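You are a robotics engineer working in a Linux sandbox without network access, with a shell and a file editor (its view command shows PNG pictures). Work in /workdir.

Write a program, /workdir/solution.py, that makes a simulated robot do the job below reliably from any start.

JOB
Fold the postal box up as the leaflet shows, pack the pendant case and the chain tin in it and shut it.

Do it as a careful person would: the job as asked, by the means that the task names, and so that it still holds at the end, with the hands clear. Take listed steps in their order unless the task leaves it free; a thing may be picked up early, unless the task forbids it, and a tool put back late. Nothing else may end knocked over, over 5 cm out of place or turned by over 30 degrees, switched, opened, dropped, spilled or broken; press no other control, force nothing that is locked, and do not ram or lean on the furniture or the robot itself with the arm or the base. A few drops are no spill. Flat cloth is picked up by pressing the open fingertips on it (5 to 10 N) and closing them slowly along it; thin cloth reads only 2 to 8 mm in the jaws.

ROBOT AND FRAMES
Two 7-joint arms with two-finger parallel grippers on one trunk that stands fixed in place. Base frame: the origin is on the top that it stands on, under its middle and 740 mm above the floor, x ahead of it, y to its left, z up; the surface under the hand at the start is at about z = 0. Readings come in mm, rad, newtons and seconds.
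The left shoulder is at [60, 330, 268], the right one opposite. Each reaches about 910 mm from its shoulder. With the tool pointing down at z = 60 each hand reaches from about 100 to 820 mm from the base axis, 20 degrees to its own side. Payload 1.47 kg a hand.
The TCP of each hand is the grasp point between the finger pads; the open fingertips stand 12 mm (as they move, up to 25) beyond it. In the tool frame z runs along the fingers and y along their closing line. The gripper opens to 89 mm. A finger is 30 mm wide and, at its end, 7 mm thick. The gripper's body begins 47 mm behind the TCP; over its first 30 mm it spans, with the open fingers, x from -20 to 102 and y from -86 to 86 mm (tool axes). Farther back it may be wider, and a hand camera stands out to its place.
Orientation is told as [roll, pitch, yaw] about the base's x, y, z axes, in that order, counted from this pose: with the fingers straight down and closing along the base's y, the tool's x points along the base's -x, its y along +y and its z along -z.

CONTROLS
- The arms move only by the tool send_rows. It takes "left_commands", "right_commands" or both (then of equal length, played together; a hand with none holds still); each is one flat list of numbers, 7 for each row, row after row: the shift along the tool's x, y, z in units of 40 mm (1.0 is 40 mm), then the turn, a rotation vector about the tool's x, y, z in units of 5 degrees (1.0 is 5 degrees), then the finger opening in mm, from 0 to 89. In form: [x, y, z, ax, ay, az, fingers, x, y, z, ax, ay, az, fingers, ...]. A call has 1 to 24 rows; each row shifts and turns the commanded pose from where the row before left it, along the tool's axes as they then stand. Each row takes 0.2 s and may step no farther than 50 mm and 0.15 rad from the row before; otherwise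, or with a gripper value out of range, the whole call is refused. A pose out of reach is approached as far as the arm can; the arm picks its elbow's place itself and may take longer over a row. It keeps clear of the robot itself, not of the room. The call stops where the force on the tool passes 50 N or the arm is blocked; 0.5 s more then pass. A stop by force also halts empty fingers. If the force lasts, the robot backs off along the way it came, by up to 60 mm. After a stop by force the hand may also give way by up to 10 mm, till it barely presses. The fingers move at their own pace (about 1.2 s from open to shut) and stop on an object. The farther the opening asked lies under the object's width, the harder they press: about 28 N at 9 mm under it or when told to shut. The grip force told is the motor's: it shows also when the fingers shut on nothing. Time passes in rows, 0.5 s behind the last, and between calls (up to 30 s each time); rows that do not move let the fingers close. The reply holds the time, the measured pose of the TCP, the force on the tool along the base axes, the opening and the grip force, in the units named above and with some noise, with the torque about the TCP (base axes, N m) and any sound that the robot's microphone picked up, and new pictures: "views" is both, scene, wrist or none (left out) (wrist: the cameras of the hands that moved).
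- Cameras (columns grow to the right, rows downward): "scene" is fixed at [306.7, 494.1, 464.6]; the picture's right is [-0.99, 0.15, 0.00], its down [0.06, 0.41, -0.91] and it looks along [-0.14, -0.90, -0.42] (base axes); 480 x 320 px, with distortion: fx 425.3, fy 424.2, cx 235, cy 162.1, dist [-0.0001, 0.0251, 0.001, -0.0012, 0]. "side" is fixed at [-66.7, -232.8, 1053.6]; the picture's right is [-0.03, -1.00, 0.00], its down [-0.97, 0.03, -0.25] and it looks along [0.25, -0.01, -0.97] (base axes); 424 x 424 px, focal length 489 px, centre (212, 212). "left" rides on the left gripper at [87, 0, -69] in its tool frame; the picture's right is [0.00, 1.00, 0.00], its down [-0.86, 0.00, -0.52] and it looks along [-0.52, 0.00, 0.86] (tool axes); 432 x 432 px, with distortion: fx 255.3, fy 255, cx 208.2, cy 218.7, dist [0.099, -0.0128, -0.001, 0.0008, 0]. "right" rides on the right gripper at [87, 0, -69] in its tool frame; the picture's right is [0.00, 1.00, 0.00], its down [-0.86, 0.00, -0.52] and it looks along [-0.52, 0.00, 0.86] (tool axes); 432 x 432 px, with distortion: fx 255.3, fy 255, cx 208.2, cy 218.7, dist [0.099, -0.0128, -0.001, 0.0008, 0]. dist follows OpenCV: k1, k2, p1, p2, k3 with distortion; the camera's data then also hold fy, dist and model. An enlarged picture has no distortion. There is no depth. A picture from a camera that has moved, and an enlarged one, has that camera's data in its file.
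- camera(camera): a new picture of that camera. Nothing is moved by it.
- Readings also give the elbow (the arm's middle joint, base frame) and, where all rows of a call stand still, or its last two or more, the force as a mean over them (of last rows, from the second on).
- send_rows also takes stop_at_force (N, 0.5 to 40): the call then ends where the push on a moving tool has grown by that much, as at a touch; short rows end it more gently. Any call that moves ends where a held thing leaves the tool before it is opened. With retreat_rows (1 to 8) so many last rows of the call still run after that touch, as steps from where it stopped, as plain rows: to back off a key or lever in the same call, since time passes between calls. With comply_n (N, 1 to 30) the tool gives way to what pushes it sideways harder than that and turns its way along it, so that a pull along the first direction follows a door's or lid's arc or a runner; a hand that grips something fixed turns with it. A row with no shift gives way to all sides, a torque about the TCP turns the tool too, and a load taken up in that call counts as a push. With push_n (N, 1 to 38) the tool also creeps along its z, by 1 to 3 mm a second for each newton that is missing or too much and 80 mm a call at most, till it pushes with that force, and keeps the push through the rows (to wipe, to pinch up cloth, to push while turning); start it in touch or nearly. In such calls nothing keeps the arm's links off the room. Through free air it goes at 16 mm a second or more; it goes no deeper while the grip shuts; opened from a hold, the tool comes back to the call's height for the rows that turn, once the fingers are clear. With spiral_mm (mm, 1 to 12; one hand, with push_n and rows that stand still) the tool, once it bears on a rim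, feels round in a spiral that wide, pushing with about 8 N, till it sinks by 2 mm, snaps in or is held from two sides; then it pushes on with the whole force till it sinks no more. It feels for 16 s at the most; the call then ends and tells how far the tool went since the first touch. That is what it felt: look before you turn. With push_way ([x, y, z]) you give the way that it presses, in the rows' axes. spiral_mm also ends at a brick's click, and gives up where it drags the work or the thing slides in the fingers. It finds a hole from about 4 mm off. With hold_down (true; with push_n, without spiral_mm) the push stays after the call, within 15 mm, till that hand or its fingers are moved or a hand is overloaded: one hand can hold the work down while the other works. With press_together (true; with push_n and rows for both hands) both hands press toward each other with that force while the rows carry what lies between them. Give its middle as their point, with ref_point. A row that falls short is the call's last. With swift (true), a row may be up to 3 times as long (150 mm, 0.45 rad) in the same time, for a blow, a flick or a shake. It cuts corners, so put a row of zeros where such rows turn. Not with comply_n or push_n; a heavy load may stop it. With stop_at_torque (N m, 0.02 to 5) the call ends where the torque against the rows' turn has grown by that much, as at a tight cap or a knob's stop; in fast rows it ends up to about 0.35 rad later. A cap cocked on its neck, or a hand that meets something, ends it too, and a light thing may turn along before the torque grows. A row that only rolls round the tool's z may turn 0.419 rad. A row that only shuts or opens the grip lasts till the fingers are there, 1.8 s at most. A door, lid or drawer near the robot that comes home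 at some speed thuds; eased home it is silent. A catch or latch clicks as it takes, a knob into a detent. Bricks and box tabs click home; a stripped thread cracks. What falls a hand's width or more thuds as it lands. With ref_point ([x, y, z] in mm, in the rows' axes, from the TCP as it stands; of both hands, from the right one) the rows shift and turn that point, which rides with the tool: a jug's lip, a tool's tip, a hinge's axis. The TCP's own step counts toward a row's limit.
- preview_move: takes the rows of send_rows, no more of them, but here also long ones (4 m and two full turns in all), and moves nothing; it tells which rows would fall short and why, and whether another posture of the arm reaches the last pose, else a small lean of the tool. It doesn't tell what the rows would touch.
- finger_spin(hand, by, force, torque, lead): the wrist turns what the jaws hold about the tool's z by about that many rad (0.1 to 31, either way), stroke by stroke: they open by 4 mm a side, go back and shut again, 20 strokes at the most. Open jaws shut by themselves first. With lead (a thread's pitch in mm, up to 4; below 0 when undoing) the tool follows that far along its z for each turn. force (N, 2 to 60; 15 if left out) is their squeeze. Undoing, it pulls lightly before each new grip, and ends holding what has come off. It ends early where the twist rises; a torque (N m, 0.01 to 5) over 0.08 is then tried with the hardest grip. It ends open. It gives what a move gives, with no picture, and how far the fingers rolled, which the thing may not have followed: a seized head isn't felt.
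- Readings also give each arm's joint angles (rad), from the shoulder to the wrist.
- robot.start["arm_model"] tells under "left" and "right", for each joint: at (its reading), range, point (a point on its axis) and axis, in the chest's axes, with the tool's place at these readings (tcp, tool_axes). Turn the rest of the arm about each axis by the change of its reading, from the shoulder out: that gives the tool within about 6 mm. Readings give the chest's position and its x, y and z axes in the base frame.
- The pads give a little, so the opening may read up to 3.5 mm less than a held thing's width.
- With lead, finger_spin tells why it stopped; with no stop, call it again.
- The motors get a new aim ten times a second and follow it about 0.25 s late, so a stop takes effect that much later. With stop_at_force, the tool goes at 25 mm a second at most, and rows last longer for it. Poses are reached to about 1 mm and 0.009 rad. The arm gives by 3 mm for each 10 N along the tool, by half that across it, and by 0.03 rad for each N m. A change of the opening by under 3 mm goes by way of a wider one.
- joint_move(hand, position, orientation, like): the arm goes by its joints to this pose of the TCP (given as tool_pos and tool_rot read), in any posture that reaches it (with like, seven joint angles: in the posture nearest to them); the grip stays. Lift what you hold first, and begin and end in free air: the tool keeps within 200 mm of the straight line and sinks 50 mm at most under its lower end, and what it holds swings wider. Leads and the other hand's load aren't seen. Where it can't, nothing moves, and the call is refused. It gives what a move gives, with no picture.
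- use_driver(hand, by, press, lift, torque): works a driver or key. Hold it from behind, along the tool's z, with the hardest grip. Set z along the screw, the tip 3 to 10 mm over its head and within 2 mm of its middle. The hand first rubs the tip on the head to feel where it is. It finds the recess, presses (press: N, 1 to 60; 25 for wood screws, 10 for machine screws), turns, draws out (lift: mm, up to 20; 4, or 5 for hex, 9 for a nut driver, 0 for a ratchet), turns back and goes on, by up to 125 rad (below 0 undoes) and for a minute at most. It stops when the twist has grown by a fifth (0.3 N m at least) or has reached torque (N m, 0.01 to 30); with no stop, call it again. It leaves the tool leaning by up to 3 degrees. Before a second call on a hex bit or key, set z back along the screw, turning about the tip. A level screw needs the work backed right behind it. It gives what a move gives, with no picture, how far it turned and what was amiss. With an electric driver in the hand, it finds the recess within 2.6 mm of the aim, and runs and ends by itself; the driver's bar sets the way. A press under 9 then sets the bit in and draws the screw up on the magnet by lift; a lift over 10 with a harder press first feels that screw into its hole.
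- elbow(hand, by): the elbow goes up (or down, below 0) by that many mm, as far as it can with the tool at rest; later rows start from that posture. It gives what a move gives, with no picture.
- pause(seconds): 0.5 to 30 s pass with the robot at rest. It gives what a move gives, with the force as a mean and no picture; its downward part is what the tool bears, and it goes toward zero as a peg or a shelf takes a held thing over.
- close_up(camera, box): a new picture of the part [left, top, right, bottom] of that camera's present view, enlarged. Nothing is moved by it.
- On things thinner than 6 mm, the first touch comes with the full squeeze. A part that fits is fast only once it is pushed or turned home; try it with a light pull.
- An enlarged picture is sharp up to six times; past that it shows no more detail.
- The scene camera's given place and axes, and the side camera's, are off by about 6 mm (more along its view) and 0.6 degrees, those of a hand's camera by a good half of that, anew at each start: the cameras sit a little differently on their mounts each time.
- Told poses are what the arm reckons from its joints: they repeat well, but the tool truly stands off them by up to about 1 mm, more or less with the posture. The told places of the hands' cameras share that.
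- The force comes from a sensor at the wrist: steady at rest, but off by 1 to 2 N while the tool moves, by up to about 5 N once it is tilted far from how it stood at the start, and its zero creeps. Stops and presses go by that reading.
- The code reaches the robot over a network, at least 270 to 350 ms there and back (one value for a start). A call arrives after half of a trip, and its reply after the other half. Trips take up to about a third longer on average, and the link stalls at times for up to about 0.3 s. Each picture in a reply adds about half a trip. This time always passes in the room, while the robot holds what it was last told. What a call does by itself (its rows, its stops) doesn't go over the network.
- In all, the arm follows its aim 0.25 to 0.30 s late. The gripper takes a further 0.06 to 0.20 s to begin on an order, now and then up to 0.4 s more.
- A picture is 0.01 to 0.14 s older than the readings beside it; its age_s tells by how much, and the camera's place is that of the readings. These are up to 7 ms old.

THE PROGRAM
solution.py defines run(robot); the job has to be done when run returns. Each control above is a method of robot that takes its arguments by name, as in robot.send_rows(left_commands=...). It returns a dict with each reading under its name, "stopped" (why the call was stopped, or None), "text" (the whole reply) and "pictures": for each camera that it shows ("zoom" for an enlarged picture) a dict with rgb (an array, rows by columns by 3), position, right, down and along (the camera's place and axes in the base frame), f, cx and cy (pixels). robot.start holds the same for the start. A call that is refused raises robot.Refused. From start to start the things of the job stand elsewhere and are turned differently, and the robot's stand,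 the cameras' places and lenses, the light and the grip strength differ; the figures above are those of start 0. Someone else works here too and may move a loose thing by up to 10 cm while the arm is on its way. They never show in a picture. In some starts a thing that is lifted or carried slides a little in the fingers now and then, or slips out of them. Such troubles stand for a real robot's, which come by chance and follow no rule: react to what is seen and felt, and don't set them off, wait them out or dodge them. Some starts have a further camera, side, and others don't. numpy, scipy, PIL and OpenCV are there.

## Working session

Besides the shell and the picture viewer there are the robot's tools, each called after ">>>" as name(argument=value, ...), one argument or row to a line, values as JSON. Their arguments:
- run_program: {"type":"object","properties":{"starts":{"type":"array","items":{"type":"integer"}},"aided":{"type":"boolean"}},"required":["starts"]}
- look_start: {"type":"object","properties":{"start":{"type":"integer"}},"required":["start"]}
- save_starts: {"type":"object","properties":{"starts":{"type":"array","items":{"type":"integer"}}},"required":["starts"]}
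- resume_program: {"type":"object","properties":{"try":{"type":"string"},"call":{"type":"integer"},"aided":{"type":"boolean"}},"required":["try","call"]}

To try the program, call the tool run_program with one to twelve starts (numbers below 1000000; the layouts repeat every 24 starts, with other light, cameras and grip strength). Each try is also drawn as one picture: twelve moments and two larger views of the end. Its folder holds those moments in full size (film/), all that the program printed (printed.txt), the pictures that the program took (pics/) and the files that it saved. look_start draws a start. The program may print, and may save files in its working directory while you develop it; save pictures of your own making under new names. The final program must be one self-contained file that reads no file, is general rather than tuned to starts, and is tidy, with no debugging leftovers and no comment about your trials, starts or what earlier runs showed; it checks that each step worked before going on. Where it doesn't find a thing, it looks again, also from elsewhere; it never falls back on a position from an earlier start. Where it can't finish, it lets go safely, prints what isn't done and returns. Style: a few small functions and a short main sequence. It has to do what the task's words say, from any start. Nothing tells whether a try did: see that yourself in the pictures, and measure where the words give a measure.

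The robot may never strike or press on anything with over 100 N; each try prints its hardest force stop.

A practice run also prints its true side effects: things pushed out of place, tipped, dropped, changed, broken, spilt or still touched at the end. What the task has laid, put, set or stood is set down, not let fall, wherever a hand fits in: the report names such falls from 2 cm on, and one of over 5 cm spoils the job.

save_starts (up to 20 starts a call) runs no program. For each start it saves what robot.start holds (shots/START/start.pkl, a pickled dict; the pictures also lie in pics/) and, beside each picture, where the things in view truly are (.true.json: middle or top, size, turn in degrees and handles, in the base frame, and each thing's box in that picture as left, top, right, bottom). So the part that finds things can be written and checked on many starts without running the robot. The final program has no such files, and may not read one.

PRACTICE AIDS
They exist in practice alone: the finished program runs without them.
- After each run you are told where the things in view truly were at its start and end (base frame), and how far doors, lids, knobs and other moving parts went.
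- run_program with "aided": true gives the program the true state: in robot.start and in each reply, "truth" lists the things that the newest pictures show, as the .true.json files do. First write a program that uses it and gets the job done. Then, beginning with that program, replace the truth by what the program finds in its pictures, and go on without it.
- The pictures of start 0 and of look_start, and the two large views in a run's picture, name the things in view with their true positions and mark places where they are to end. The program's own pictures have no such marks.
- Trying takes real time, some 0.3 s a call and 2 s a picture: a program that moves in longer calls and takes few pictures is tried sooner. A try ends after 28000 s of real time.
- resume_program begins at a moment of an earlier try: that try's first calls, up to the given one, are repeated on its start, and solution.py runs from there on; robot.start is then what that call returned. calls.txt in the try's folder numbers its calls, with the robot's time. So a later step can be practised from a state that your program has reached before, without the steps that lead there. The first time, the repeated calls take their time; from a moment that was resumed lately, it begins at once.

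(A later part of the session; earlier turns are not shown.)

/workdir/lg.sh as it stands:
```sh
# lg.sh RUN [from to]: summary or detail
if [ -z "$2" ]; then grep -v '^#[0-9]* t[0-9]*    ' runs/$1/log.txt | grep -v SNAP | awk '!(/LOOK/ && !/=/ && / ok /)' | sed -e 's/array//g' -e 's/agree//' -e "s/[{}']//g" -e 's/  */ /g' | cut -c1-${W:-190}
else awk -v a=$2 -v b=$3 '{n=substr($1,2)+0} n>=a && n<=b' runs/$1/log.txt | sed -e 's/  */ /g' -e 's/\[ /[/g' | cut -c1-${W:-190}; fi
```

>>> run_program(
  starts=[120,124,125,126,128,129,130,131,133,141],
  aided=true,
)

```text
start 120: the program ran to its end; ended at 1152 s after 557 calls; force stops 0; side effects: none; picture: runs/048_start120/film.png
truly, at the start (base frame, mm): postal box middle [124.0, -169.0, 2.0], turned -100.0 degrees; pendant case middle [237.0, -424.0, 19.0], turned -18.0 degrees; postal box inside top [126.0, -169.0, 3.0], turned -100.0 degrees; chain tin middle [209.0, -514.0, 18.0], turned -18.0 degrees; postal box leaflet middle [576.0, -161.0, 133.0], turned -87.0 degrees; postal box left lid wing middle [331.0, -103.0, 2.0], turned to 0.0 degrees (shut 90.0, open 0.0); postal box lid flap middle [396.0, -218.0, 2.0], turned to 0.0 degrees (shut 90.0, open 0.0); postal box lid middle [310.0, -202.0, 2.0], turned to 0.0 degrees (shut 90.0, open 0.0); postal box left back ear middle [239.0, -76.0, 2.0], turned to 0.0 degrees (shut 90.0, open 0.0); postal box back wall middle [220.0, -186.0, 2.0], turned to -0.0 degrees (shut 90.0, open 0.0); postal box right lid wing middle [295.0, -303.0, 2.0], turned to 0.0 degrees (shut 90.0, open 0.0); postal box left side middle [144.0, -58.0, 2.0], turned to -0.0 degrees (shut 90.0, open 0.0); postal box right back ear middle [199.0, -296.0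, 2.0], turned to 0.0 degrees (shut 90.0, open 0.0); order board middle [223.0, -469.0, 5.0], turned -18.0 degrees
truly, at the end (base frame, mm): postal box middle [323.0, -55.0, 2.0], turned -176.0 degrees; pendant case middle [294.0, -58.0, 13.0], turned 5.0 degrees; postal box inside top [323.0, -56.0, 3.0], turned -176.0 degrees; chain tin middle [361.0, -53.0, 12.0], turned 106.0 degrees; postal box wall top middle [318.0, 14.0, 52.0], turned to 93.9 degrees (shut 90.0, open 0.0); postal box lid middle [324.0, -62.0, 52.0], turned to 92.6 degrees (shut 90.0, open 0.0); postal box lid flap middle [319.0, 6.0, 31.0], turned to 87.1 degrees (shut 90.0, open 0.0); postal box front wall middle [318.0, 17.0, 27.0], turned to 89.5 degrees (shut 90.0, open 0.0); postal box inner wall middle [319.0, 10.0, 27.0], turned to 85.3 degrees (shut 90.0, open 0.0); postal box right front ear middle [261.0, 10.0, 27.0], turned to 89.6 degrees (shut 90.0, open 0.0); postal box left front ear middle [376.0, 18.0, 27.0], turned to 89.6 degrees (shut 90.0, open 0.0); postal box right lid wing middle [243.0, -64.0, 33.0], turned to 94.1 degrees (shut 90.0, open 0.0); postal box left lid wing middle [403.0, -53.0, 33.0], turned to 95.7 degrees (shut 90.0, open 0.0); postal box right back ear middle [270.0, -127.0, 27.0], turned to 89.5 degrees (shut 90.0, open 0.0); postal box back wall middle [328.0, -127.0, 27.0], turned to 87.5 degrees (shut 90.0, open 0.0); postal box right side middle [237.0, -61.0, 27.0], turned to 89.8 degrees (shut 90.0, open 0.0)
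truly, parts that move: postal box left lid wing turns from 90 (shut) to 0 (open) degrees: 0 at the start, 0 to 169.5 on the way, 95.7 at the end; postal box lid flap turns from 90 (shut) to 0 (open) degrees: 0 at the start, -3.8 to 102.3 on the way, 87.1 at the end; postal box lid turns from 90 (shut) to 0 (open) degrees: 0 at the start, -0.3 to 92.6 on the way, 92.6 at the end; postal box left back ear turns from 90 (shut) to 0 (open) degrees: 0 at the start, -49.3 to 164.2 on the way, 89.4 at the end; postal box back wall turns from 90 (shut) to 0 (open) degrees: -0 at the start, -0.8 to 90.5 on the way, 87.5 at the end; postal box right lid wing turns from 90 (shut) to 0 (open) degrees: 0 at the start, 0 to 166.6 on the way, 94.1 at the end; postal box left side turns from 90 (shut) to 0 (open) degrees: -0 at the start, -0 to 152 on the way, 89.8 at the end; postal box right back ear turns from 90 (shut) to 0 (open) degrees: 0 at the start, -55.9 to 165.4 on the way, 89.5 at the end
anew: the flap is not folded far enough

start 124: the program ran to its end; ended at 1091 s after 543 calls; force stops 0; side effects: none; picture: runs/048_start124/film.png
truly, at the start (base frame, mm): postal box middle [172.0, 146.0, 2.0], turned -87.0 degrees; pendant case middle [214.0, -80.0, 19.0], turned 68.0 degrees; postal box inside top [174.0, 146.0, 3.0], turned -87.0 degrees; chain tin middle [301.0, -115.0, 18.0], turned 68.0 degrees; postal box right lid wing middle [369.0, 55.0, 2.0], turned to 0.0 degrees (shut 90.0, open 0.0); order board middle [258.0, -97.0, 5.0], turned 68.0 degrees; postal box right back ear middle [274.0, 39.0, 2.0], turned to 0.0 degrees (shut 90.0, open 0.0); postal box leaflet middle [595.0, 167.0, 133.0], turned -90.0 degrees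; postal box left lid wing middle [359.0, 257.0, 2.0], turned to 0.0 degrees (shut 90.0, open 0.0); postal box lid middle [361.0, 156.0, 2.0], turned to 0.0 degrees (shut 90.0, open 0.0); postal box lid flap middle [448.0, 161.0, 2.0], turned to 0.0 degrees (shut 90.0, open 0.0); postal box left back ear middle [263.0, 263.0, 2.0], turned to 0.0 degrees (shut 90.0, open 0.0); postal box right side middle [178.0, 34.0, 2.0], turned to -0.0 degrees (shut 90.0, open 0.0); postal box back wall middle [269.0, 151.0, 2.0], turned to -0.0 degrees (shut 90.0, open 0.0); postal box left side middle [166.0, 258.0, 2.0], turned to -0.0 degrees (shut 90.0, open 0.0); postal box right front ear middle [80.0, 29.0, 2.0], turned to -0.0 degrees (shut 90.0, open 0.0)
truly, at the end (base frame, mm): postal box middle [301.0, 405.0, 2.0], turned -172.0 degrees; pendant case middle [261.0, 398.0, 13.0], turned -172.0 degrees; postal box inside top [302.0, 403.0, 3.0], turned -172.0 degrees; chain tin middle [340.0, 408.0, 12.0], turned -105.0 degrees; postal box wall top middle [292.0, 473.0, 53.0], turned to 90.5 degrees (shut 90.0, open 0.0); postal box lid middle [302.0, 398.0, 52.0], turned to 93.0 degrees (shut 90.0, open 0.0); postal box lid flap middle [293.0, 465.0, 30.0], turned to 86.7 degrees (shut 90.0, open 0.0); postal box inner wall middle [292.0, 469.0, 27.0], turned to 88.7 degrees (shut 90.0, open 0.0); postal box front wall middle [291.0, 476.0, 27.0], turned to 89.4 degrees (shut 90.0, open 0.0); postal box left front ear middle [349.0, 481.0, 27.0], turned to 89.6 degrees (shut 90.0, open 0.0); postal box right front ear middle [235.0, 465.0, 27.0], turned to 89.6 degrees (shut 90.0, open 0.0); postal box left lid wing middle [381.0, 412.0, 33.0], turned to 96.6 degrees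 (shut 90.0, open 0.0); postal box right lid wing middle [223.0, 390.0, 33.0], turned to 95.4 degrees (shut 90.0, open 0.0); postal box left side middle [387.0, 417.0, 27.0], turned to 89.5 degrees (shut 90.0, open 0.0); postal box right side middle [216.0, 393.0, 27.0], turned to 89.9 degrees (shut 90.0, open 0.0); postal box back wall middle [311.0, 333.0, 27.0], turned to 87.6 degrees (shut 90.0, open 0.0)
truly, parts that move: postal box right lid wing turns from 90 (shut) to 0 (open) degrees: 0 at the start, 0 to 169.2 on the way, 95.4 at the end; postal box right back ear turns from 90 (shut) to 0 (open) degrees: 0 at the start, -57.4 to 165.4 on the way, 89.5 at the end; postal box left lid wing turns from 90 (shut) to 0 (open) degrees: 0 at the start, 0 to 171.8 on the way, 96.6 at the end; postal box lid turns from 90 (shut) to 0 (open) degrees: 0 at the start, -0.1 to 93 on the way, 93 at the end; postal box lid flap turns from 90 (shut) to 0 (open) degrees: 0 at the start, -3.5 to 104.1 on the way, 86.7 at the end; postal box left back ear turns from 90 (shut) to 0 (open) degrees: 0 at the start, -56.6 to 162.5 on the way, 89.4 at the end; postal box right side turns from 90 (shut) to 0 (open) degrees: -0 at the start, -0 to 154.4 on the way, 89.9 at the end; postal box back wall turns from 90 (shut) to 0 (open) degrees: -0 at the start, -0.4 to 90.5 on the way, 87.6 at the end

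start 125: the program ran to its end; ended at 1312 s after 700 calls; force stops 0; side effects: none; picture: runs/048_start125/film.png
truly, at the start (base frame, mm): postal box middle [176.0, 151.0, 2.0], turned -62.0 degrees; pendant case middle [227.0, -252.0, 19.0], turned 158.0 degrees; postal box inside top [178.0, 152.0, 3.0], turned -62.0 degrees; chain tin middle [262.0, -164.0, 18.0], turned 158.0 degrees; postal box leaflet middle [570.0, 59.0, 133.0], turned -89.0 degrees; postal box right lid wing middle [394.0, 153.0, 2.0], turned to 0.0 degrees (shut 90.0, open 0.0); postal box lid flap middle [420.0, 283.0, 2.0], turned to 0.0 degrees (shut 90.0, open 0.0); postal box lid middle [343.0, 241.0, 2.0], turned to 0.0 degrees (shut 90.0, open 0.0); postal box right back ear middle [315.0, 98.0, 2.0], turned to 0.0 degrees (shut 90.0, open 0.0); postal box back wall middle [262.0, 197.0, 2.0], turned to -0.0 degrees (shut 90.0, open 0.0); postal box left lid wing middle [297.0, 332.0, 2.0], turned to 0.0 degrees (shut 90.0, open 0.0); postal box right side middle [229.0, 52.0, 2.0], turned to -0.0 degrees (shut 90.0, open 0.0); order board middle [245.0, -208.0, 5.0], turned 158.0 degrees; postal box left back ear middle [208.0, 296.0, 2.0], turned to 0.0 degrees (shut 90.0, open 0.0); postal box left side middle [123.0, 250.0, 2.0], turned to -0.0 degrees (shut 90.0, open 0.0); postal box right front ear middle [144.0, 6.0, 2.0], turned to -0.0 degrees (shut 90.0, open 0.0)
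truly, at the end (base frame, mm): postal box middle [342.0, 175.0, 2.0], turned 14.0 degrees; pendant case middle [377.0, 186.0, 13.0], turned -76.0 degrees; postal box inside top [342.0, 176.0, 3.0], turned 14.0 degrees; chain tin middle [302.0, 169.0, 12.0], turned 143.0 degrees; postal box lid flap middle [323.0, 253.0, 191.0], turned to -29.1 degrees (shut 90.0, open 0.0); postal box lid middle [321.0, 261.0, 106.0], turned to 51.5 degrees (shut 90.0, open 0.0); postal box right lid wing middle [405.0, 262.0, 105.0], turned to 89.5 degrees (shut 90.0, open 0.0); postal box left lid wing middle [246.0, 223.0, 105.0], turned to 89.3 degrees (shut 90.0, open 0.0); postal box wall top middle [359.0, 108.0, 53.0], turned to 91.1 degrees (shut 90.0, open 0.0); postal box right back ear middle [382.0, 256.0, 26.0], turned to 88.1 degrees (shut 90.0, open 0.0); postal box left back ear middle [270.0, 228.0, 26.0], turned to 88.1 degrees (shut 90.0, open 0.0); postal box inner wall middle [358.0, 112.0, 27.0], turned to 88.1 degrees (shut 90.0, open 0.0); postal box back wall middle [321.0, 260.0, 21.0], turned to 50.9 degrees (shut 90.0, open 0.0); postal box right side middle [426.0, 195.0, 27.0], turned to 91.1 degrees (shut 90.0, open 0.0); postal box left side middle [259.0, 154.0, 27.0], turned to 91.1 degrees (shut 90.0, open 0.0); postal box front wall middle [360.0, 105.0, 27.0], turned to 89.5 degrees (shut 90.0, open 0.0)
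truly, parts that move: postal box right lid wing turns from 90 (shut) to 0 (open) degrees: 0 at the start, 0 to 170.5 on the way, 89.5 at the end; postal box lid flap turns from 90 (shut) to 0 (open) degrees: 0 at the start, -58.3 to 23 on the way, -29.1 at the end; postal box lid turns from 90 (shut) to 0 (open) degrees: 0 at the start, -0.4 to 88.9 on the way, 51.5 at the end; postal box right back ear turns from 90 (shut) to 0 (open) degrees: 0 at the start, -62.4 to 163.6 on the way, 88.1 at the end; postal box back wall turns from 90 (shut) to 0 (open) degrees: -0 at the start, -0.8 to 90.5 on the way, 50.9 at the end; postal box left lid wing turns from 90 (shut) to 0 (open) degrees: 0 at the start, 0 to 170.1 on the way, 89.3 at the end; postal box right side turns from 90 (shut) to 0 (open) degrees: -0 at the start, -0 to 155.9 on the way, 91.1 at the end; postal box left back ear turns from 90 (shut) to 0 (open) degrees: 0 at the start, -61 to 162.2 on the way, 88.1 at the end
anew: the back wall is not folded far enough
anew: the back wall is not folded far enough
anew: the back wall is not folded far enough
anew: the back wall is not folded far enough
giving up, dev limit; not done: lid, lid's edge

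start 126: the program ran to its end; ended at 1388 s after 715 calls; force stops 0; side effects: none; picture: runs/048_start126/film.png
truly, at the start (base frame, mm): postal box middle [125.0, 140.0, 2.0], turned -89.0 degrees; pendant case middle [218.0, -125.0, 19.0], turned -78.0 degrees; postal box inside top [127.0, 140.0, 3.0], turned -89.0 degrees; chain tin middle [127.0, -145.0, 18.0], turned -78.0 degrees; postal box leaflet middle [550.0, 91.0, 133.0], turned -87.0 degrees; postal box left lid wing middle [316.0, 244.0, 2.0], turned to 0.0 degrees (shut 90.0, open 0.0); postal box right lid wing middle [319.0, 41.0, 2.0], turned to 0.0 degrees (shut 90.0, open 0.0); postal box lid flap middle [402.0, 144.0, 2.0], turned to 0.0 degrees (shut 90.0, open 0.0); postal box lid middle [315.0, 143.0, 2.0], turned to 0.0 degrees (shut 90.0, open 0.0); postal box left back ear middle [220.0, 253.0, 2.0], turned to 0.0 degrees (shut 90.0, open 0.0); postal box right back ear middle [224.0, 29.0, 2.0], turned to 0.0 degrees (shut 90.0, open 0.0); postal box back wall middle [223.0, 141.0, 2.0], turned to -0.0 degrees (shut 90.0, open 0.0); order board middle [172.0, -135.0, 5.0], turned -78.0 degrees; postal box left side middle [124.0, 252.0, 2.0], turned to -0.0 degrees (shut 90.0, open 0.0); postal box right side middle [127.0, 28.0, 2.0], turned to -0.0 degrees (shut 90.0, open 0.0)
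truly, at the end (base frame, mm): postal box middle [208.0, 464.0, 2.0], turned -156.0 degrees; pendant case middle [218.0, -125.0, 19.0], turned -78.0 degrees; postal box inside top [208.0, 462.0, 3.0], turned -156.0 degrees; chain tin middle [127.0, -145.0, 18.0], turned -78.0 degrees; postal box lid flap middle [303.0, 254.0, 122.0], turned to 44.1 degrees (shut 90.0, open 0.0); postal box left lid wing middle [348.0, 348.0, 81.0], turned to 95.9 degrees (shut 90.0, open 0.0); postal box lid middle [278.0, 308.0, 64.0], turned to 5.7 degrees (shut 90.0, open 0.0); postal box right lid wing middle [201.0, 282.0, 81.0], turned to 93.1 degrees (shut 90.0, open 0.0); postal box back wall middle [246.0, 378.0, 14.0], turned to 28.7 degrees (shut 90.0, open 0.0); postal box left back ear middle [290.0, 423.0, 27.0], turned to 85.0 degrees (shut 90.0, open 0.0); postal box right back ear middle [184.0, 376.0, 27.0], turned to 85.4 degrees (shut 90.0, open 0.0); postal box left side middle [287.0, 500.0, 27.0], turned to 89.9 degrees (shut 90.0, open 0.0); postal box right side middle [129.0, 428.0, 27.0], turned to 89.9 degrees (shut 90.0, open 0.0); postal box leaflet middle [550.0, 91.0, 133.0], turned -87.0 degrees; postal box wall top middle [180.0, 526.0, 53.0], turned to 87.2 degrees (shut 90.0, open 0.0); postal box inner wall middle [181.0, 523.0, 28.0], turned to 92.0 degrees (shut 90.0, open 0.0)
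truly, parts that move: postal box left lid wing turns from 90 (shut) to 0 (open) degrees: 0 at the start, 0 to 169.4 on the way, 95.9 at the end; postal box right lid wing turns from 90 (shut) to 0 (open) degrees: 0 at the start, 0 to 164.5 on the way, 93.1 at the end; postal box lid flap turns from 90 (shut) to 0 (open) degrees: 0 at the start, -3.8 to 90 on the way, 44.1 at the end; postal box lid turns from 90 (shut) to 0 (open) degrees: 0 at the start, -0.3 to 24.6 on the way, 5.7 at the end; postal box left back ear turns from 90 (shut) to 0 (open) degrees: 0 at the start, -58.6 to 166.5 on the way, 85 at the end; postal box right back ear turns from 90 (shut) to 0 (open) degrees: 0 at the start, -60.1 to 167.1 on the way, 85.4 at the end; postal box back wall turns from 90 (shut) to 0 (open) degrees: -0 at the start, -0.8 to 77.7 on the way, 28.7 at the end; postal box left side turns from 90 (shut) to 0 (open) degrees: -0 at the start, -0 to 154.7 on the way, 89.9 at the end
anew: the flap is not folded far enough
anew: the fingertip missed the edge
anew: the fingertip missed the edge
anew: the fingertip missed the edge
giving up, dev limit; not done: flap, pendant case, chain tin, lid, lid's edge

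start 128: the program ran to its end; ended at 996 s after 507 calls; force stops 0; side effects: none; picture: runs/048_start128/film.png
truly, at the start (base frame, mm): postal box middle [193.0, 130.0, 2.0], turned -55.0 degrees; pendant case middle [284.0, -104.0, 19.0], turned -64.0 degrees; postal box inside top [194.0, 131.0, 3.0], turned -55.0 degrees; chain tin middle [200.0, -145.0, 18.0], turned -64.0 degrees; postal box leaflet middle [580.0, 154.0, 133.0], turned -85.0 degrees; postal box right lid wing middle [408.0, 157.0, 2.0], turned to 0.0 degrees (shut 90.0, open 0.0); postal box lid middle [348.0, 238.0, 2.0], turned to 0.0 degrees (shut 90.0, open 0.0); postal box lid flap middle [420.0, 288.0, 2.0], turned to 0.0 degrees (shut 90.0, open 0.0); postal box right back ear middle [336.0, 94.0, 2.0], turned to 0.0 degrees (shut 90.0, open 0.0); order board middle [242.0, -124.0, 5.0], turned -64.0 degrees; postal box back wall middle [273.0, 186.0, 2.0], turned to -0.0 degrees (shut 90.0, open 0.0); postal box left lid wing middle [293.0, 323.0, 2.0], turned to 0.0 degrees (shut 90.0, open 0.0); postal box right side middle [256.0, 38.0, 2.0], turned to -0.0 degrees (shut 90.0, open 0.0); postal box left back ear middle [208.0, 278.0, 2.0], turned to 0.0 degrees (shut 90.0, open 0.0); postal box right front ear middle [176.0, -17.0, 2.0], turned to -0.0 degrees (shut 90.0, open 0.0); postal box left side middle [129.0, 223.0, 2.0], turned to -0.0 degrees (shut 90.0, open 0.0)
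truly, at the end (base frame, mm): postal box middle [322.0, 167.0, 2.0], turned 4.0 degrees; pendant case middle [355.0, 172.0, 13.0], turned 94.0 degrees; postal box inside top [321.0, 169.0, 3.0], turned 4.0 degrees; chain tin middle [282.0, 166.0, 12.0], turned 119.0 degrees; postal box wall top middle [326.0, 99.0, 52.0], turned to 93.8 degrees (shut 90.0, open 0.0); postal box lid middle [321.0, 174.0, 52.0], turned to 92.8 degrees (shut 90.0, open 0.0); postal box lid flap middle [326.0, 107.0, 31.0], turned to 86.9 degrees (shut 90.0, open 0.0); postal box front wall middle [326.0, 95.0, 27.0], turned to 89.5 degrees (shut 90.0, open 0.0); postal box inner wall middle [326.0, 102.0, 27.0], turned to 85.4 degrees (shut 90.0, open 0.0); postal box left front ear middle [269.0, 95.0, 27.0], turned to 89.6 degrees (shut 90.0, open 0.0); postal box right front ear middle [383.0, 103.0, 27.0], turned to 89.6 degrees (shut 90.0, open 0.0); postal box left lid wing middle [241.0, 166.0, 33.0], turned to 94.6 degrees (shut 90.0, open 0.0); postal box right lid wing middle [401.0, 177.0, 33.0], turned to 95.3 degrees (shut 90.0, open 0.0); postal box left side middle [235.0, 161.0, 27.0], turned to 89.7 degrees (shut 90.0, open 0.0); postal box right side middle [408.0, 173.0, 27.0], turned to 89.7 degrees (shut 90.0, open 0.0); order board middle [242.0, -124.0, 5.0], turned -64.0 degrees
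truly, parts that move: postal box right lid wing turns from 90 (shut) to 0 (open) degrees: 0 at the start, 0 to 169.2 on the way, 95.3 at the end; postal box lid turns from 90 (shut) to 0 (open) degrees: 0 at the start, -0.3 to 92.8 on the way, 92.8 at the end; postal box lid flap turns from 90 (shut) to 0 (open) degrees: 0 at the start, -4.3 to 102.4 on the way, 86.9 at the end; postal box right back ear turns from 90 (shut) to 0 (open) degrees: 0 at the start, -59.3 to 164.1 on the way, 89.4 at the end; postal box back wall turns from 90 (shut) to 0 (open) degrees: -0 at the start, -0.3 to 90.5 on the way, 87.6 at the end; postal box left lid wing turns from 90 (shut) to 0 (open) degrees: 0 at the start, 0 to 167.9 on the way, 94.6 at the end; postal box right side turns from 90 (shut) to 0 (open) degrees: -0 at the start, -0 to 154.9 on the way, 89.7 at the end; postal box left back ear turns from 90 (shut) to 0 (open) degrees: 0 at the start, -68 to 162.3 on the way, 89.4 at the end

start 129: the program ran to its end; ended at 1309 s after 667 calls; force stops 1, the hardest at 50 N; side effects: none; picture: runs/048_start129/film.png
truly, at the start (base frame, mm): postal box middle [160.0, 141.0, 2.0], turned -114.0 degrees; pendant case middle [259.0, -211.0, 19.0], turned -76.0 degrees; postal box inside top [162.0, 140.0, 3.0], turned -114.0 degrees; chain tin middle [167.0, -233.0, 18.0], turned -76.0 degrees; postal box leaflet middle [588.0, -12.0, 133.0], turned -88.0 degrees; postal box lid flap middle [414.0, 30.0, 2.0], turned to 0.0 degrees (shut 90.0, open 0.0); postal box right lid wing middle [296.0, -29.0, 2.0], turned to 0.0 degrees (shut 90.0, open 0.0); postal box left lid wing middle [377.0, 157.0, 2.0], turned to 0.0 degrees (shut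 90.0, open 0.0); postal box lid middle [334.0, 65.0, 2.0], turned to 0.0 degrees (shut 90.0, open 0.0); order board middle [213.0, -222.0, 5.0], turned -76.0 degrees; postal box back wall middle [250.0, 102.0, 2.0], turned to -0.0 degrees (shut 90.0, open 0.0); postal box left back ear middle [294.0, 205.0, 2.0], turned to 0.0 degrees (shut 90.0, open 0.0); postal box right back ear middle [204.0, -1.0, 2.0], turned to 0.0 degrees (shut 90.0, open 0.0); postal box left side middle [205.0, 244.0, 2.0], turned to -0.0 degrees (shut 90.0, open 0.0); postal box right side middle [116.0, 38.0, 2.0], turned to -0.0 degrees (shut 90.0, open 0.0)
truly, at the end (base frame, mm): postal box middle [331.0, 42.0, 2.0], turned 1.0 degrees; pendant case middle [367.0, 47.0, 13.0], turned 91.0 degrees; postal box inside top [331.0, 43.0, 3.0], turned 1.0 degrees; chain tin middle [290.0, 45.0, 12.0], turned 75.0 degrees; postal box lid flap middle [329.0, 122.0, 192.0], turned to -17.6 degrees (shut 90.0, open 0.0); postal box lid middle [329.0, 133.0, 106.0], turned to 50.5 degrees (shut 90.0, open 0.0); postal box left lid wing middle [247.0, 111.0, 106.0], turned to 88.8 degrees (shut 90.0, open 0.0); postal box wall top middle [332.0, -27.0, 52.0], turned to 92.1 degrees (shut 90.0, open 0.0); postal box right lid wing middle [411.0, 115.0, 106.0], turned to 90.3 degrees (shut 90.0, open 0.0); postal box inner wall middle [332.0, -23.0, 27.0], turned to 87.1 degrees (shut 90.0, open 0.0); postal box front wall middle [332.0, -30.0, 27.0], turned to 89.4 degrees (shut 90.0, open 0.0); postal box left front ear middle [275.0, -28.0, 27.0], turned to 89.6 degrees (shut 90.0, open 0.0); postal box left side middle [244.0, 40.0, 27.0], turned to 89.5 degrees (shut 90.0, open 0.0);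 postal box right side middle [417.0, 44.0, 27.0], turned to 90.2 degrees (shut 90.0, open 0.0); postal box left back ear middle [271.0, 110.0, 27.0], turned to 86.8 degrees (shut 90.0, open 0.0); postal box right back ear middle [387.0, 112.0, 27.0], turned to 87.3 degrees (shut 90.0, open 0.0)
truly, parts that move: postal box lid flap turns from 90 (shut) to 0 (open) degrees: 0 at the start, -48.7 to 3.8 on the way, -17.6 at the end; postal box right lid wing turns from 90 (shut) to 0 (open) degrees: 0 at the start, 0 to 170 on the way, 90.3 at the end; postal box left lid wing turns from 90 (shut) to 0 (open) degrees: 0 at the start, 0 to 169.8 on the way, 88.8 at the end; postal box lid turns from 90 (shut) to 0 (open) degrees: 0 at the start, -0.3 to 88.3 on the way, 50.5 at the end; postal box back wall turns from 90 (shut) to 0 (open) degrees: -0 at the start, -0.6 to 90.5 on the way, 69.3 at the end; postal box left back ear turns from 90 (shut) to 0 (open) degrees: 0 at the start, -56.4 to 164.1 on the way, 86.8 at the end; postal box right back ear turns from 90 (shut) to 0 (open) degrees: 0 at the start, -56.5 to 162.9 on the way, 87.3 at the end; postal box left side turns from 90 (shut) to 0 (open) degrees: -0 at the start, -0 to 154.1 on the way, 89.5 at the end
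anew: the back wall is not folded far enough
anew: the back wall is not folded far enough
anew: the back wall is not folded far enough
anew: the back wall is not folded far enough
giving up, dev limit; not done: lid, lid's edge

start 130: the program ran to its end; ended at 1204 s after 617 calls; force stops 0; side effects: none; picture: runs/048_start130/film.png
truly, at the start (base frame, mm): postal box middle [207.0, 289.0, 2.0], turned -1.0 degrees; pendant case middle [227.0, -50.0, 19.0], turned -92.0 degrees; postal box inside top [207.0, 290.0, 3.0], turned -1.0 degrees; chain tin middle [133.0, -48.0, 18.0], turned -92.0 degrees; postal box leaflet middle [573.0, 122.0, 133.0], turned -86.0 degrees; postal box right lid wing middle [313.0, 479.0, 2.0], turned to 0.0 degrees (shut 90.0, open 0.0); postal box right front ear middle [317.0, 189.0, 2.0], turned to -0.0 degrees (shut 90.0, open 0.0); postal box right back ear middle [321.0, 383.0, 2.0], turned to 0.0 degrees (shut 90.0, open 0.0); order board middle [180.0, -49.0, 5.0], turned -92.0 degrees; postal box inner wall middle [203.0, 134.0, 2.0], turned to -0.0 degrees (shut 90.0, open 0.0); postal box lid flap middle [213.0, 565.0, 2.0], turned to 0.0 degrees (shut 90.0, open 0.0); postal box lid middle [211.0, 478.0, 2.0], turned to 0.0 degrees (shut 90.0, open 0.0); postal box wall top middle [204.0, 163.0, 2.0], turned to -0.0 degrees (shut 90.0, open 0.0); postal box right side middle [319.0, 286.0, 2.0], turned to -0.0 degrees (shut 90.0, open 0.0); postal box front wall middle [205.0, 191.0, 2.0], turned to -0.0 degrees (shut 90.0, open 0.0); postal box back wall middle [209.0, 386.0, 2.0], turned to -0.0 degrees (shut 90.0, open 0.0)
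truly, at the end (base frame, mm): postal box middle [341.0, 94.0, 2.0], turned 5.0 degrees; pendant case middle [375.0, 99.0, 13.0], turned 5.0 degrees; postal box inside top [341.0, 96.0, 3.0], turned 5.0 degrees; chain tin middle [308.0, 94.0, 12.0], turned -57.0 degrees; postal box wall top middle [346.0, 26.0, 52.0], turned to 92.8 degrees (shut 90.0, open 0.0); postal box lid middle [340.0, 101.0, 52.0], turned to 92.7 degrees (shut 90.0, open 0.0); postal box lid flap middle [346.0, 34.0, 31.0], turned to 86.9 degrees (shut 90.0, open 0.0); postal box inner wall middle [346.0, 30.0, 27.0], turned to 86.5 degrees (shut 90.0, open 0.0); postal box front wall middle [347.0, 23.0, 27.0], turned to 89.5 degrees (shut 90.0, open 0.0); postal box left front ear middle [289.0, 22.0, 27.0], turned to 89.6 degrees (shut 90.0, open 0.0); postal box right front ear middle [404.0, 31.0, 27.0], turned to 89.6 degrees (shut 90.0, open 0.0); postal box left lid wing middle [260.0, 92.0, 33.0], turned to 94.8 degrees (shut 90.0, open 0.0); postal box right lid wing middle [421.0, 105.0, 33.0], turned to 95.3 degrees (shut 90.0, open 0.0); postal box left side middle [255.0, 87.0, 27.0], turned to 89.7 degrees (shut 90.0, open 0.0); postal box right side middle [427.0, 101.0, 27.0], turned to 89.7 degrees (shut 90.0, open 0.0); postal box back wall middle [335.0, 167.0, 27.0], turned to 87.6 degrees (shut 90.0, open 0.0)
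truly, parts that move: postal box right lid wing turns from 90 (shut) to 0 (open) degrees: 0 at the start, 0 to 169.2 on the way, 95.3 at the end; postal box right front ear turns from 90 (shut) to 0 (open) degrees: -0 at the start, -59.2 to 164.5 on the way, 89.6 at the end; postal box right back ear turns from 90 (shut) to 0 (open) degrees: 0 at the start, -59.1 to 165 on the way, 89.4 at the end; postal box inner wall turns from 90 (shut) to 0 (open) degrees: -0 at the start, -0.5 to 110.4 on the way, 86.5 at the end; postal box lid flap turns from 90 (shut) to 0 (open) degrees: 0 at the start, -3.7 to 101.7 on the way, 86.9 at the end; postal box lid turns from 90 (shut) to 0 (open) degrees: 0 at the start, -0.2 to 92.7 on the way, 92.7 at the end; postal box wall top turns from 90 (shut) to 0 (open) degrees: -0 at the start, -0 to 97.6 on the way, 92.8 at the end; postal box right side turns from 90 (shut) to 0 (open) degrees: -0 at the start, -0 to 154.9 on the way, 89.7 at the end

start 131: the program ran to its end; ended at 1147 s after 541 calls; force stops 0; side effects: none; picture: runs/048_start131/film.png
truly, at the start (base frame, mm): postal box middle [231.0, 139.0, 2.0], turned -20.0 degrees; pendant case middle [220.0, -180.0, 19.0], turned -89.0 degrees; postal box inside top [232.0, 141.0, 3.0], turned -20.0 degrees; chain tin middle [126.0, -181.0, 18.0], turned -89.0 degrees; postal box leaflet middle [571.0, 47.0, 133.0], turned -95.0 degrees; postal box right back ear middle [370.0, 192.0, 2.0], turned to 0.0 degrees (shut 90.0, open 0.0); postal box right lid wing middle [393.0, 285.0, 2.0], turned to 0.0 degrees (shut 90.0, open 0.0); postal box right side middle [337.0, 101.0, 2.0], turned to -0.0 degrees (shut 90.0, open 0.0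); postal box back wall middle [265.0, 231.0, 2.0], turned to -0.0 degrees (shut 90.0, open 0.0); postal box lid middle [296.0, 317.0, 2.0], turned to 0.0 degrees (shut 90.0, open 0.0); postal box right front ear middle [303.0, 9.0, 2.0], turned to -0.0 degrees (shut 90.0, open 0.0); postal box lid flap middle [326.0, 399.0, 2.0], turned to 0.0 degrees (shut 90.0, open 0.0); order board middle [173.0, -181.0, 5.0], turned -89.0 degrees; postal box inner wall middle [178.0, -6.0, 2.0], turned to -0.0 degrees (shut 90.0, open 0.0); postal box wall top middle [188.0, 21.0, 2.0], turned to -0.0 degrees (shut 90.0, open 0.0); postal box front wall middle [198.0, 48.0, 2.0], turned to -0.0 degrees (shut 90.0, open 0.0)
truly, at the end (base frame, mm): postal box middle [279.0, 392.0, 2.0], turned -171.0 degrees; pendant case middle [251.0, 386.0, 13.0], turned 99.0 degrees; postal box inside top [280.0, 391.0, 3.0], turned -171.0 degrees; chain tin middle [322.0, 397.0, 12.0], turned -110.0 degrees; postal box wall top middle [269.0, 460.0, 52.0], turned to 94.0 degrees (shut 90.0, open 0.0); postal box lid middle [281.0, 385.0, 51.0], turned to 94.0 degrees (shut 90.0, open 0.0); postal box left front ear middle [325.0, 469.0, 27.0], turned to 89.6 degrees (shut 90.0, open 0.0); postal box lid flap middle [270.0, 452.0, 28.0], turned to 85.7 degrees (shut 90.0, open 0.0); postal box front wall middle [268.0, 463.0, 27.0], turned to 89.5 degrees (shut 90.0, open 0.0); postal box inner wall middle [269.0, 456.0, 27.0], turned to 85.1 degrees (shut 90.0, open 0.0); postal box left lid wing middle [361.0, 400.0, 31.0], turned to 91.8 degrees (shut 90.0, open 0.0); postal box left side middle [365.0, 406.0, 27.0], turned to 89.8 degrees (shut 90.0, open 0.0); postal box right front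 ear middle [212.0, 451.0, 27.0], turned to 89.6 degrees (shut 90.0, open 0.0); postal box right lid wing middle [201.0, 375.0, 31.0], turned to 95.4 degrees (shut 90.0, open 0.0); postal box left back ear middle [347.0, 334.0, 27.0], turned to 89.5 degrees (shut 90.0, open 0.0); postal box right side middle [194.0, 379.0, 27.0], turned to 90.0 degrees (shut 90.0, open 0.0)
truly, parts that move: postal box right back ear turns from 90 (shut) to 0 (open) degrees: 0 at the start, -60.8 to 166.2 on the way, 89.5 at the end; postal box right lid wing turns from 90 (shut) to 0 (open) degrees: 0 at the start, 0 to 169.3 on the way, 95.4 at the end; postal box right side turns from 90 (shut) to 0 (open) degrees: -0 at the start, -0 to 155.4 on the way, 90 at the end; postal box back wall turns from 90 (shut) to 0 (open) degrees: -0 at the start, -0.5 to 90.5 on the way, 87.6 at the end; postal box lid turns from 90 (shut) to 0 (open) degrees: 0 at the start, -0.2 to 94 on the way, 94 at the end; postal box right front ear turns from 90 (shut) to 0 (open) degrees: -0 at the start, -60.9 to 166.5 on the way, 89.6 at the end; postal box lid flap turns from 90 (shut) to 0 (open) degrees: 0 at the start, -5.1 to 103.1 on the way, 85.7 at the end; postal box inner wall turns from 90 (shut) to 0 (open) degrees: -0 at the start, -0.5 to 109.4 on the way, 85.1 at the end
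anew: the arm falls short
anew: the arm falls short
anew: stopped (left hand): the arm was blocked (arm near the other arm); the commanded pose is now the measured one

start 133: the program ran to its end; ended at 963 s after 471 calls; force stops 4, the hardest at 56 N; side effects: none; picture: runs/048_start133/film.png
truly, at the start (base frame, mm): postal box middle [145.0, 136.0, 2.0], turned 75.0 degrees; pendant case middle [206.0, 528.0, 19.0], turned -36.0 degrees; postal box inside top [143.0, 136.0, 3.0], turned 75.0 degrees; chain tin middle [151.0, 452.0, 18.0], turned -36.0 degrees; postal box inner wall middle [294.0, 96.0, 2.0], turned to -0.0 degrees (shut 90.0, open 0.0); postal box wall top middle [267.0, 103.0, 2.0], turned to -0.0 degrees (shut 90.0, open 0.0); postal box front wall middle [239.0, 111.0, 2.0], turned to -0.0 degrees (shut 90.0, open 0.0); postal box right front ear middle [268.0, 219.0, 2.0], turned to -0.0 degrees (shut 90.0, open 0.0); postal box left front ear middle [210.0, 2.0, 2.0], turned to -0.0 degrees (shut 90.0, open 0.0); postal box right side middle [174.0, 244.0, 2.0], turned to -0.0 degrees (shut 90.0, open 0.0); postal box left side middle [116.0, 27.0, 2.0], turned to -0.0 degrees (shut 90.0, open 0.0); order board middle [179.0, 490.0, 5.0], turned -36.0 degrees
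truly, at the end (base frame, mm): postal box middle [171.0, 106.0, 2.0], turned -156.0 degrees; pendant case middle [206.0, 528.0, 19.0], turned -36.0 degrees; postal box inside top [172.0, 104.0, 3.0], turned -156.0 degrees; chain tin middle [151.0, 452.0, 18.0], turned -36.0 degrees; postal box lid flap middle [274.0, -121.0, 104.0], turned to 0.4 degrees (shut 90.0, open 0.0); postal box right lid wing middle [168.0, -79.0, 75.0], turned to 97.2 degrees (shut 90.0, open 0.0); postal box left lid wing middle [336.0, -14.0, 59.0], turned to 0.3 degrees (shut 90.0, open 0.0); postal box lid middle [243.0, -53.0, 58.0], turned to 7.7 degrees (shut 90.0, open 0.0); postal box right back ear middle [147.0, 17.0, 27.0], turned to 83.9 degrees (shut 90.0, open 0.0); postal box back wall middle [210.0, 19.0, 12.0], turned to 24.2 degrees (shut 90.0, open 0.0); postal box left back ear middle [254.0, 65.0, 27.0], turned to 83.5 degrees (shut 90.0, open 0.0); postal box left side middle [250.0, 142.0, 27.0], turned to 89.7 degrees (shut 90.0, open 0.0); postal box right side middle [92.0, 70.0, 27.0], turned to 89.7 degrees (shut 90.0, open 0.0); postal box wall top middle [143.0, 168.0, 52.0], turned to 94.4 degrees (shut 90.0, open 0.0); postal box right front ear middle [91.0, 145.0, 27.0], turned to 89.6 degrees (shut 90.0, open 0.0); postal box inner wall middle [144.0, 165.0, 27.0], turned to 84.8 degrees (shut 90.0, open 0.0)
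truly, parts that move: postal box inner wall turns from 90 (shut) to 0 (open) degrees: -0 at the start, -0.4 to 110 on the way, 84.8 at the end; postal box wall top turns from 90 (shut) to 0 (open) degrees: -0 at the start, -0 to 97.4 on the way, 94.4 at the end; postal box front wall turns from 90 (shut) to 0 (open) degrees: -0 at the start, -0 to 90.5 on the way, 89.5 at the end; postal box right front ear turns from 90 (shut) to 0 (open) degrees: -0 at the start, -61.8 to 166.7 on the way, 89.6 at the end; postal box left front ear turns from 90 (shut) to 0 (open) degrees: -0 at the start, -47 to 166.9 on the way, 89.6 at the end; postal box right side turns from 90 (shut) to 0 (open) degrees: -0 at the start, -0 to 155.7 on the way, 89.7 at the end; postal box left side turns from 90 (shut) to 0 (open) degrees: -0 at the start, -0 to 151.4 on the way, 89.7 at the end; postal box left back ear turns from 90 (shut) to 0 (open) degrees: 0 at the start, -47 to 162.5 on the way, 83.5 at the end
anew: stopped in row 4 (right hand): the force on the tool passed its limit at 50 N (the readings are from after the stop); the commanded pose is now the measured one
anew: the fingers do not hold what they should
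anew: stopped in row 5 (right hand): the force on the tool passed its limit at 56 N (the readings are from after the stop); the commanded pose is now the measured one
anew: stopped in row 5 (right hand): the force on the tool passed its limit at 56 N (the readings are from after the stop); the commanded pose is now the measured one
giving up, dev limit; not done: left wing, flap, pendant case, chain tin, lid, lid's edge

start 141: the program ran to its end; ended at 44 s after 16 calls; force stops 0; side effects: none; picture: runs/048_start141/film.png
truly, at the start (base frame, mm): postal box middle [70.0, 164.0, 2.0], turned -71.0 degrees; pendant case middle [215.0, -76.0, 19.0], turned -15.0 degrees; postal box inside top [71.0, 165.0, 3.0], turned -71.0 degrees; chain tin middle [191.0, -167.0, 18.0], turned -15.0 degrees; postal box leaflet middle [534.0, 172.0, 133.0], turned -87.0 degrees; postal box lid flap middle [331.0, 255.0, 2.0], turned to 0.0 degrees (shut 90.0, open 0.0); postal box lid middle [248.0, 226.0, 2.0], turned to 0.0 degrees (shut 90.0, open 0.0); postal box right lid wing middle [284.0, 132.0, 2.0], turned to 0.0 degrees (shut 90.0, open 0.0); postal box left lid wing middle [218.0, 323.0, 2.0], turned to 0.0 degrees (shut 90.0, open 0.0); order board middle [203.0, -122.0, 5.0], turned -15.0 degrees; postal box back wall middle [161.0, 196.0, 2.0], turned to -0.0 degrees (shut 90.0, open 0.0); postal box right back ear middle [198.0, 90.0, 2.0], turned to 0.0 degrees (shut 90.0, open 0.0); postal box left back ear middle [124.0, 302.0, 2.0], turned to 0.0 degrees (shut 90.0, open 0.0); postal box right side middle [106.0, 58.0, 2.0], turned to -0.0 degrees (shut 90.0, open 0.0)
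truly, at the end (base frame, mm): postal box middle [70.0, 164.0, 2.0], turned -71.0 degrees; pendant case middle [215.0, -76.0, 19.0], turned -15.0 degrees; postal box inside top [71.0, 165.0, 3.0], turned -71.0 degrees; chain tin middle [191.0, -167.0, 18.0], turned -15.0 degrees; postal box lid flap middle [331.0, 255.0, 2.0], turned to 0.0 degrees (shut 90.0, open 0.0); postal box lid middle [248.0, 226.0, 2.0], turned to 0.0 degrees (shut 90.0, open 0.0); postal box leaflet middle [534.0, 172.0, 133.0], turned -87.0 degrees; postal box right lid wing middle [284.0, 132.0, 2.0], turned to 0.0 degrees (shut 90.0, open 0.0); postal box left lid wing middle [218.0, 323.0, 2.0], turned to 0.0 degrees (shut 90.0, open 0.0); order board middle [203.0, -122.0, 5.0], turned -15.0 degrees; postal box back wall middle [161.0, 196.0, 2.0], turned to -0.0 degrees (shut 90.0, open 0.0); postal box right back ear middle [198.0, 90.0, 2.0], turned to 0.0 degrees (shut 90.0, open 0.0); postal box left back ear middle [124.0, 302.0, 2.0], turned to 0.0 degrees (shut 90.0, open 0.0); postal box right side middle [106.0, 58.0, 2.0], turned to -0.0 degrees (shut 90.0, open 0.0); postal box left side middle [33.0, 270.0, 2.0], turned to -0.0 degrees (shut 90.0, open 0.0)
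truly, parts that move: postal box lid flap turns from 90 (shut) to 0 (open) degrees: 0 at the start, 0 to 0 on the way, 0 at the end; postal box lid turns from 90 (shut) to 0 (open) degrees: 0 at the start, 0 to 0 on the way, 0 at the end; postal box right lid wing turns from 90 (shut) to 0 (open) degrees: 0 at the start, 0 to 0 on the way, 0 at the end; postal box left lid wing turns from 90 (shut) to 0 (open) degrees: 0 at the start, 0 to 0 on the way, 0 at the end; postal box back wall turns from 90 (shut) to 0 (open) degrees: -0 at the start, -0 to -0 on the way, -0 at the end; postal box right back ear turns from 90 (shut) to 0 (open) degrees: 0 at the start, 0 to 0 on the way, 0 at the end; postal box left back ear turns from 90 (shut) to 0 (open) degrees: 0 at the start, 0 to 0 on the way, 0 at the end; postal box right side turns from 90 (shut) to 0 (open) degrees: -0 at the start, -0 to -0 on the way, -0 at the end
giving up, there is no room for the right side; not done: right side, left side, right front ear, right back ear, left front ear, left back ear, front wall, inner wall, back wall, right wing, left wing, flap, pendant case, chain tin, lid, lid's edge
```

```bash
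cd /workdir; for s in 120 125 126 129; do echo == $s; W=150 ./lg.sh 048_start$s | awk '/fold_flap/{n++} n>=1' | grep -v SPOT | head -9; done
```

```text
== 120
#381 t835 ACT fold_flap right lean: 25, toward: -85, distance: 80, camera: -90
#398 t873 ACT level left lean: 12, toward: 90, across: 0, camera: -180
#405 t881 LOOK 2 ok [164.2 157.3 212.7] err [-1.4 -0.7 -0.2] 96 5 flap=22/45
#410 t887 LOOK 2 ok [165.2 156.3 212.7] err [-1.6 0.6 -0.2] 105 7 flap=21/45
#415 t893 LOOK 4 ok [161. 156.9 212.7] err [ 1.5 -2.1 -0.2] 283 18 flap=22/45
#415 t893 !! Short the flap is not folded far enough
#422 t904 LOOK 2 FAIL [160.8 157.2 212.7] err [nan nan nan] 
#430 t918 ACT fold_flap right lean: 25, toward: -85, distance: 80, camera: -90
#447 t954 ACT level left lean: 12, toward: 90, across: 0, camera: -180
== 125
#393 t795 ACT fold_flap left lean: 20, toward: 0, distance: 80, camera: 0
#411 t836 ACT level left lean: 20, toward: 45, across: 0, camera: -135
#418 t844 LOOK 2 ok [326.5 224.7 732.5] err [-0.8 0.7 -0.1] 167 14 bw=41/26 flap=45/nan
#423 t853 ACT pick_up right width: 49, floor: np.float64(9.0), lean: 0, camera: 30
#433 t868 LOOK 2 FAIL [326.5 224.7 732.5] err [nan nan nan] 
#440 t883 ACT set_down right spot: (-38, 2), floor: 3.0, width: 49, lean: 0, camera: 0
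#451 t897 ACT pick_up right width: 54, floor: np.float64(9.0), lean: -28, camera: 180
#460 t911 ACT set_down right spot: (38, 2), floor: 3.0, width: 54, lean: -28, camera: 0
#472 t928 ACT shut_lid left flip: 0
== 126
#554 t1113 ACT fold_flap right lean: 22, toward: -45, distance: 80, camera: 0
#571 t1150 ACT level left lean: 20, toward: 135, across: 0, camera: -180
#578 t1158 LOOK 2 ok [219.9 433.2 565.6] err [ 0.3 -0.8 -0.3] 84 24 flap=0/44
#583 t1164 LOOK 2 ok [220.4 433.7 565.4] err [-0.3 -1. -0.5] 95 23 flap=0/44 lw=110/96
#588 t1170 LOOK 4 ok [219.9 433.9 565.8] err [ 0. -1.5 -0.1] 271 38 flap=0/44 lw=110/96
#588 t1170 !! Short the flap is not folded far enough
#595 t1179 LOOK 2 FAIL [219.7 434.2 566. ] err [nan nan nan] 
#603 t1195 ACT fold_flap right lean: 22, toward: -45, distance: 80, camera: 0
#614 t1214 !! Upset the fingertip missed the edge
== 129
#402 t845 ACT fold_flap left lean: 22, toward: 45, distance: 80, camera: 0
#420 t885 ACT level right lean: 12, toward: 90, across: 0, camera: -180
#427 t894 LOOK 2 ok [328. 105.1 720.1] err [-1.4 1. -0.1] 163 11 flap=0/1
#433 t903 LOOK 2 ok [329. 105. 720.2] err [-0.5 0.9 0.1] 68 6 flap=45/nan
#437 t912 ACT pick_up right width: 49, floor: np.float64(9.0), lean: 20, camera: 30
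#447 t928 ACT set_down right spot: (-38, 2), floor: 3.0, width: 49, lean: 20, camera: 180
#461 t950 ACT pick_up left width: 54, floor: np.float64(9.0), lean: 0, camera: 0
#470 t967 ACT set_down left spot: (38, 2), floor: 3.0, width: 54, lean: 0, camera: 180
#484 t991 ACT shut_lid left flip: 0
```

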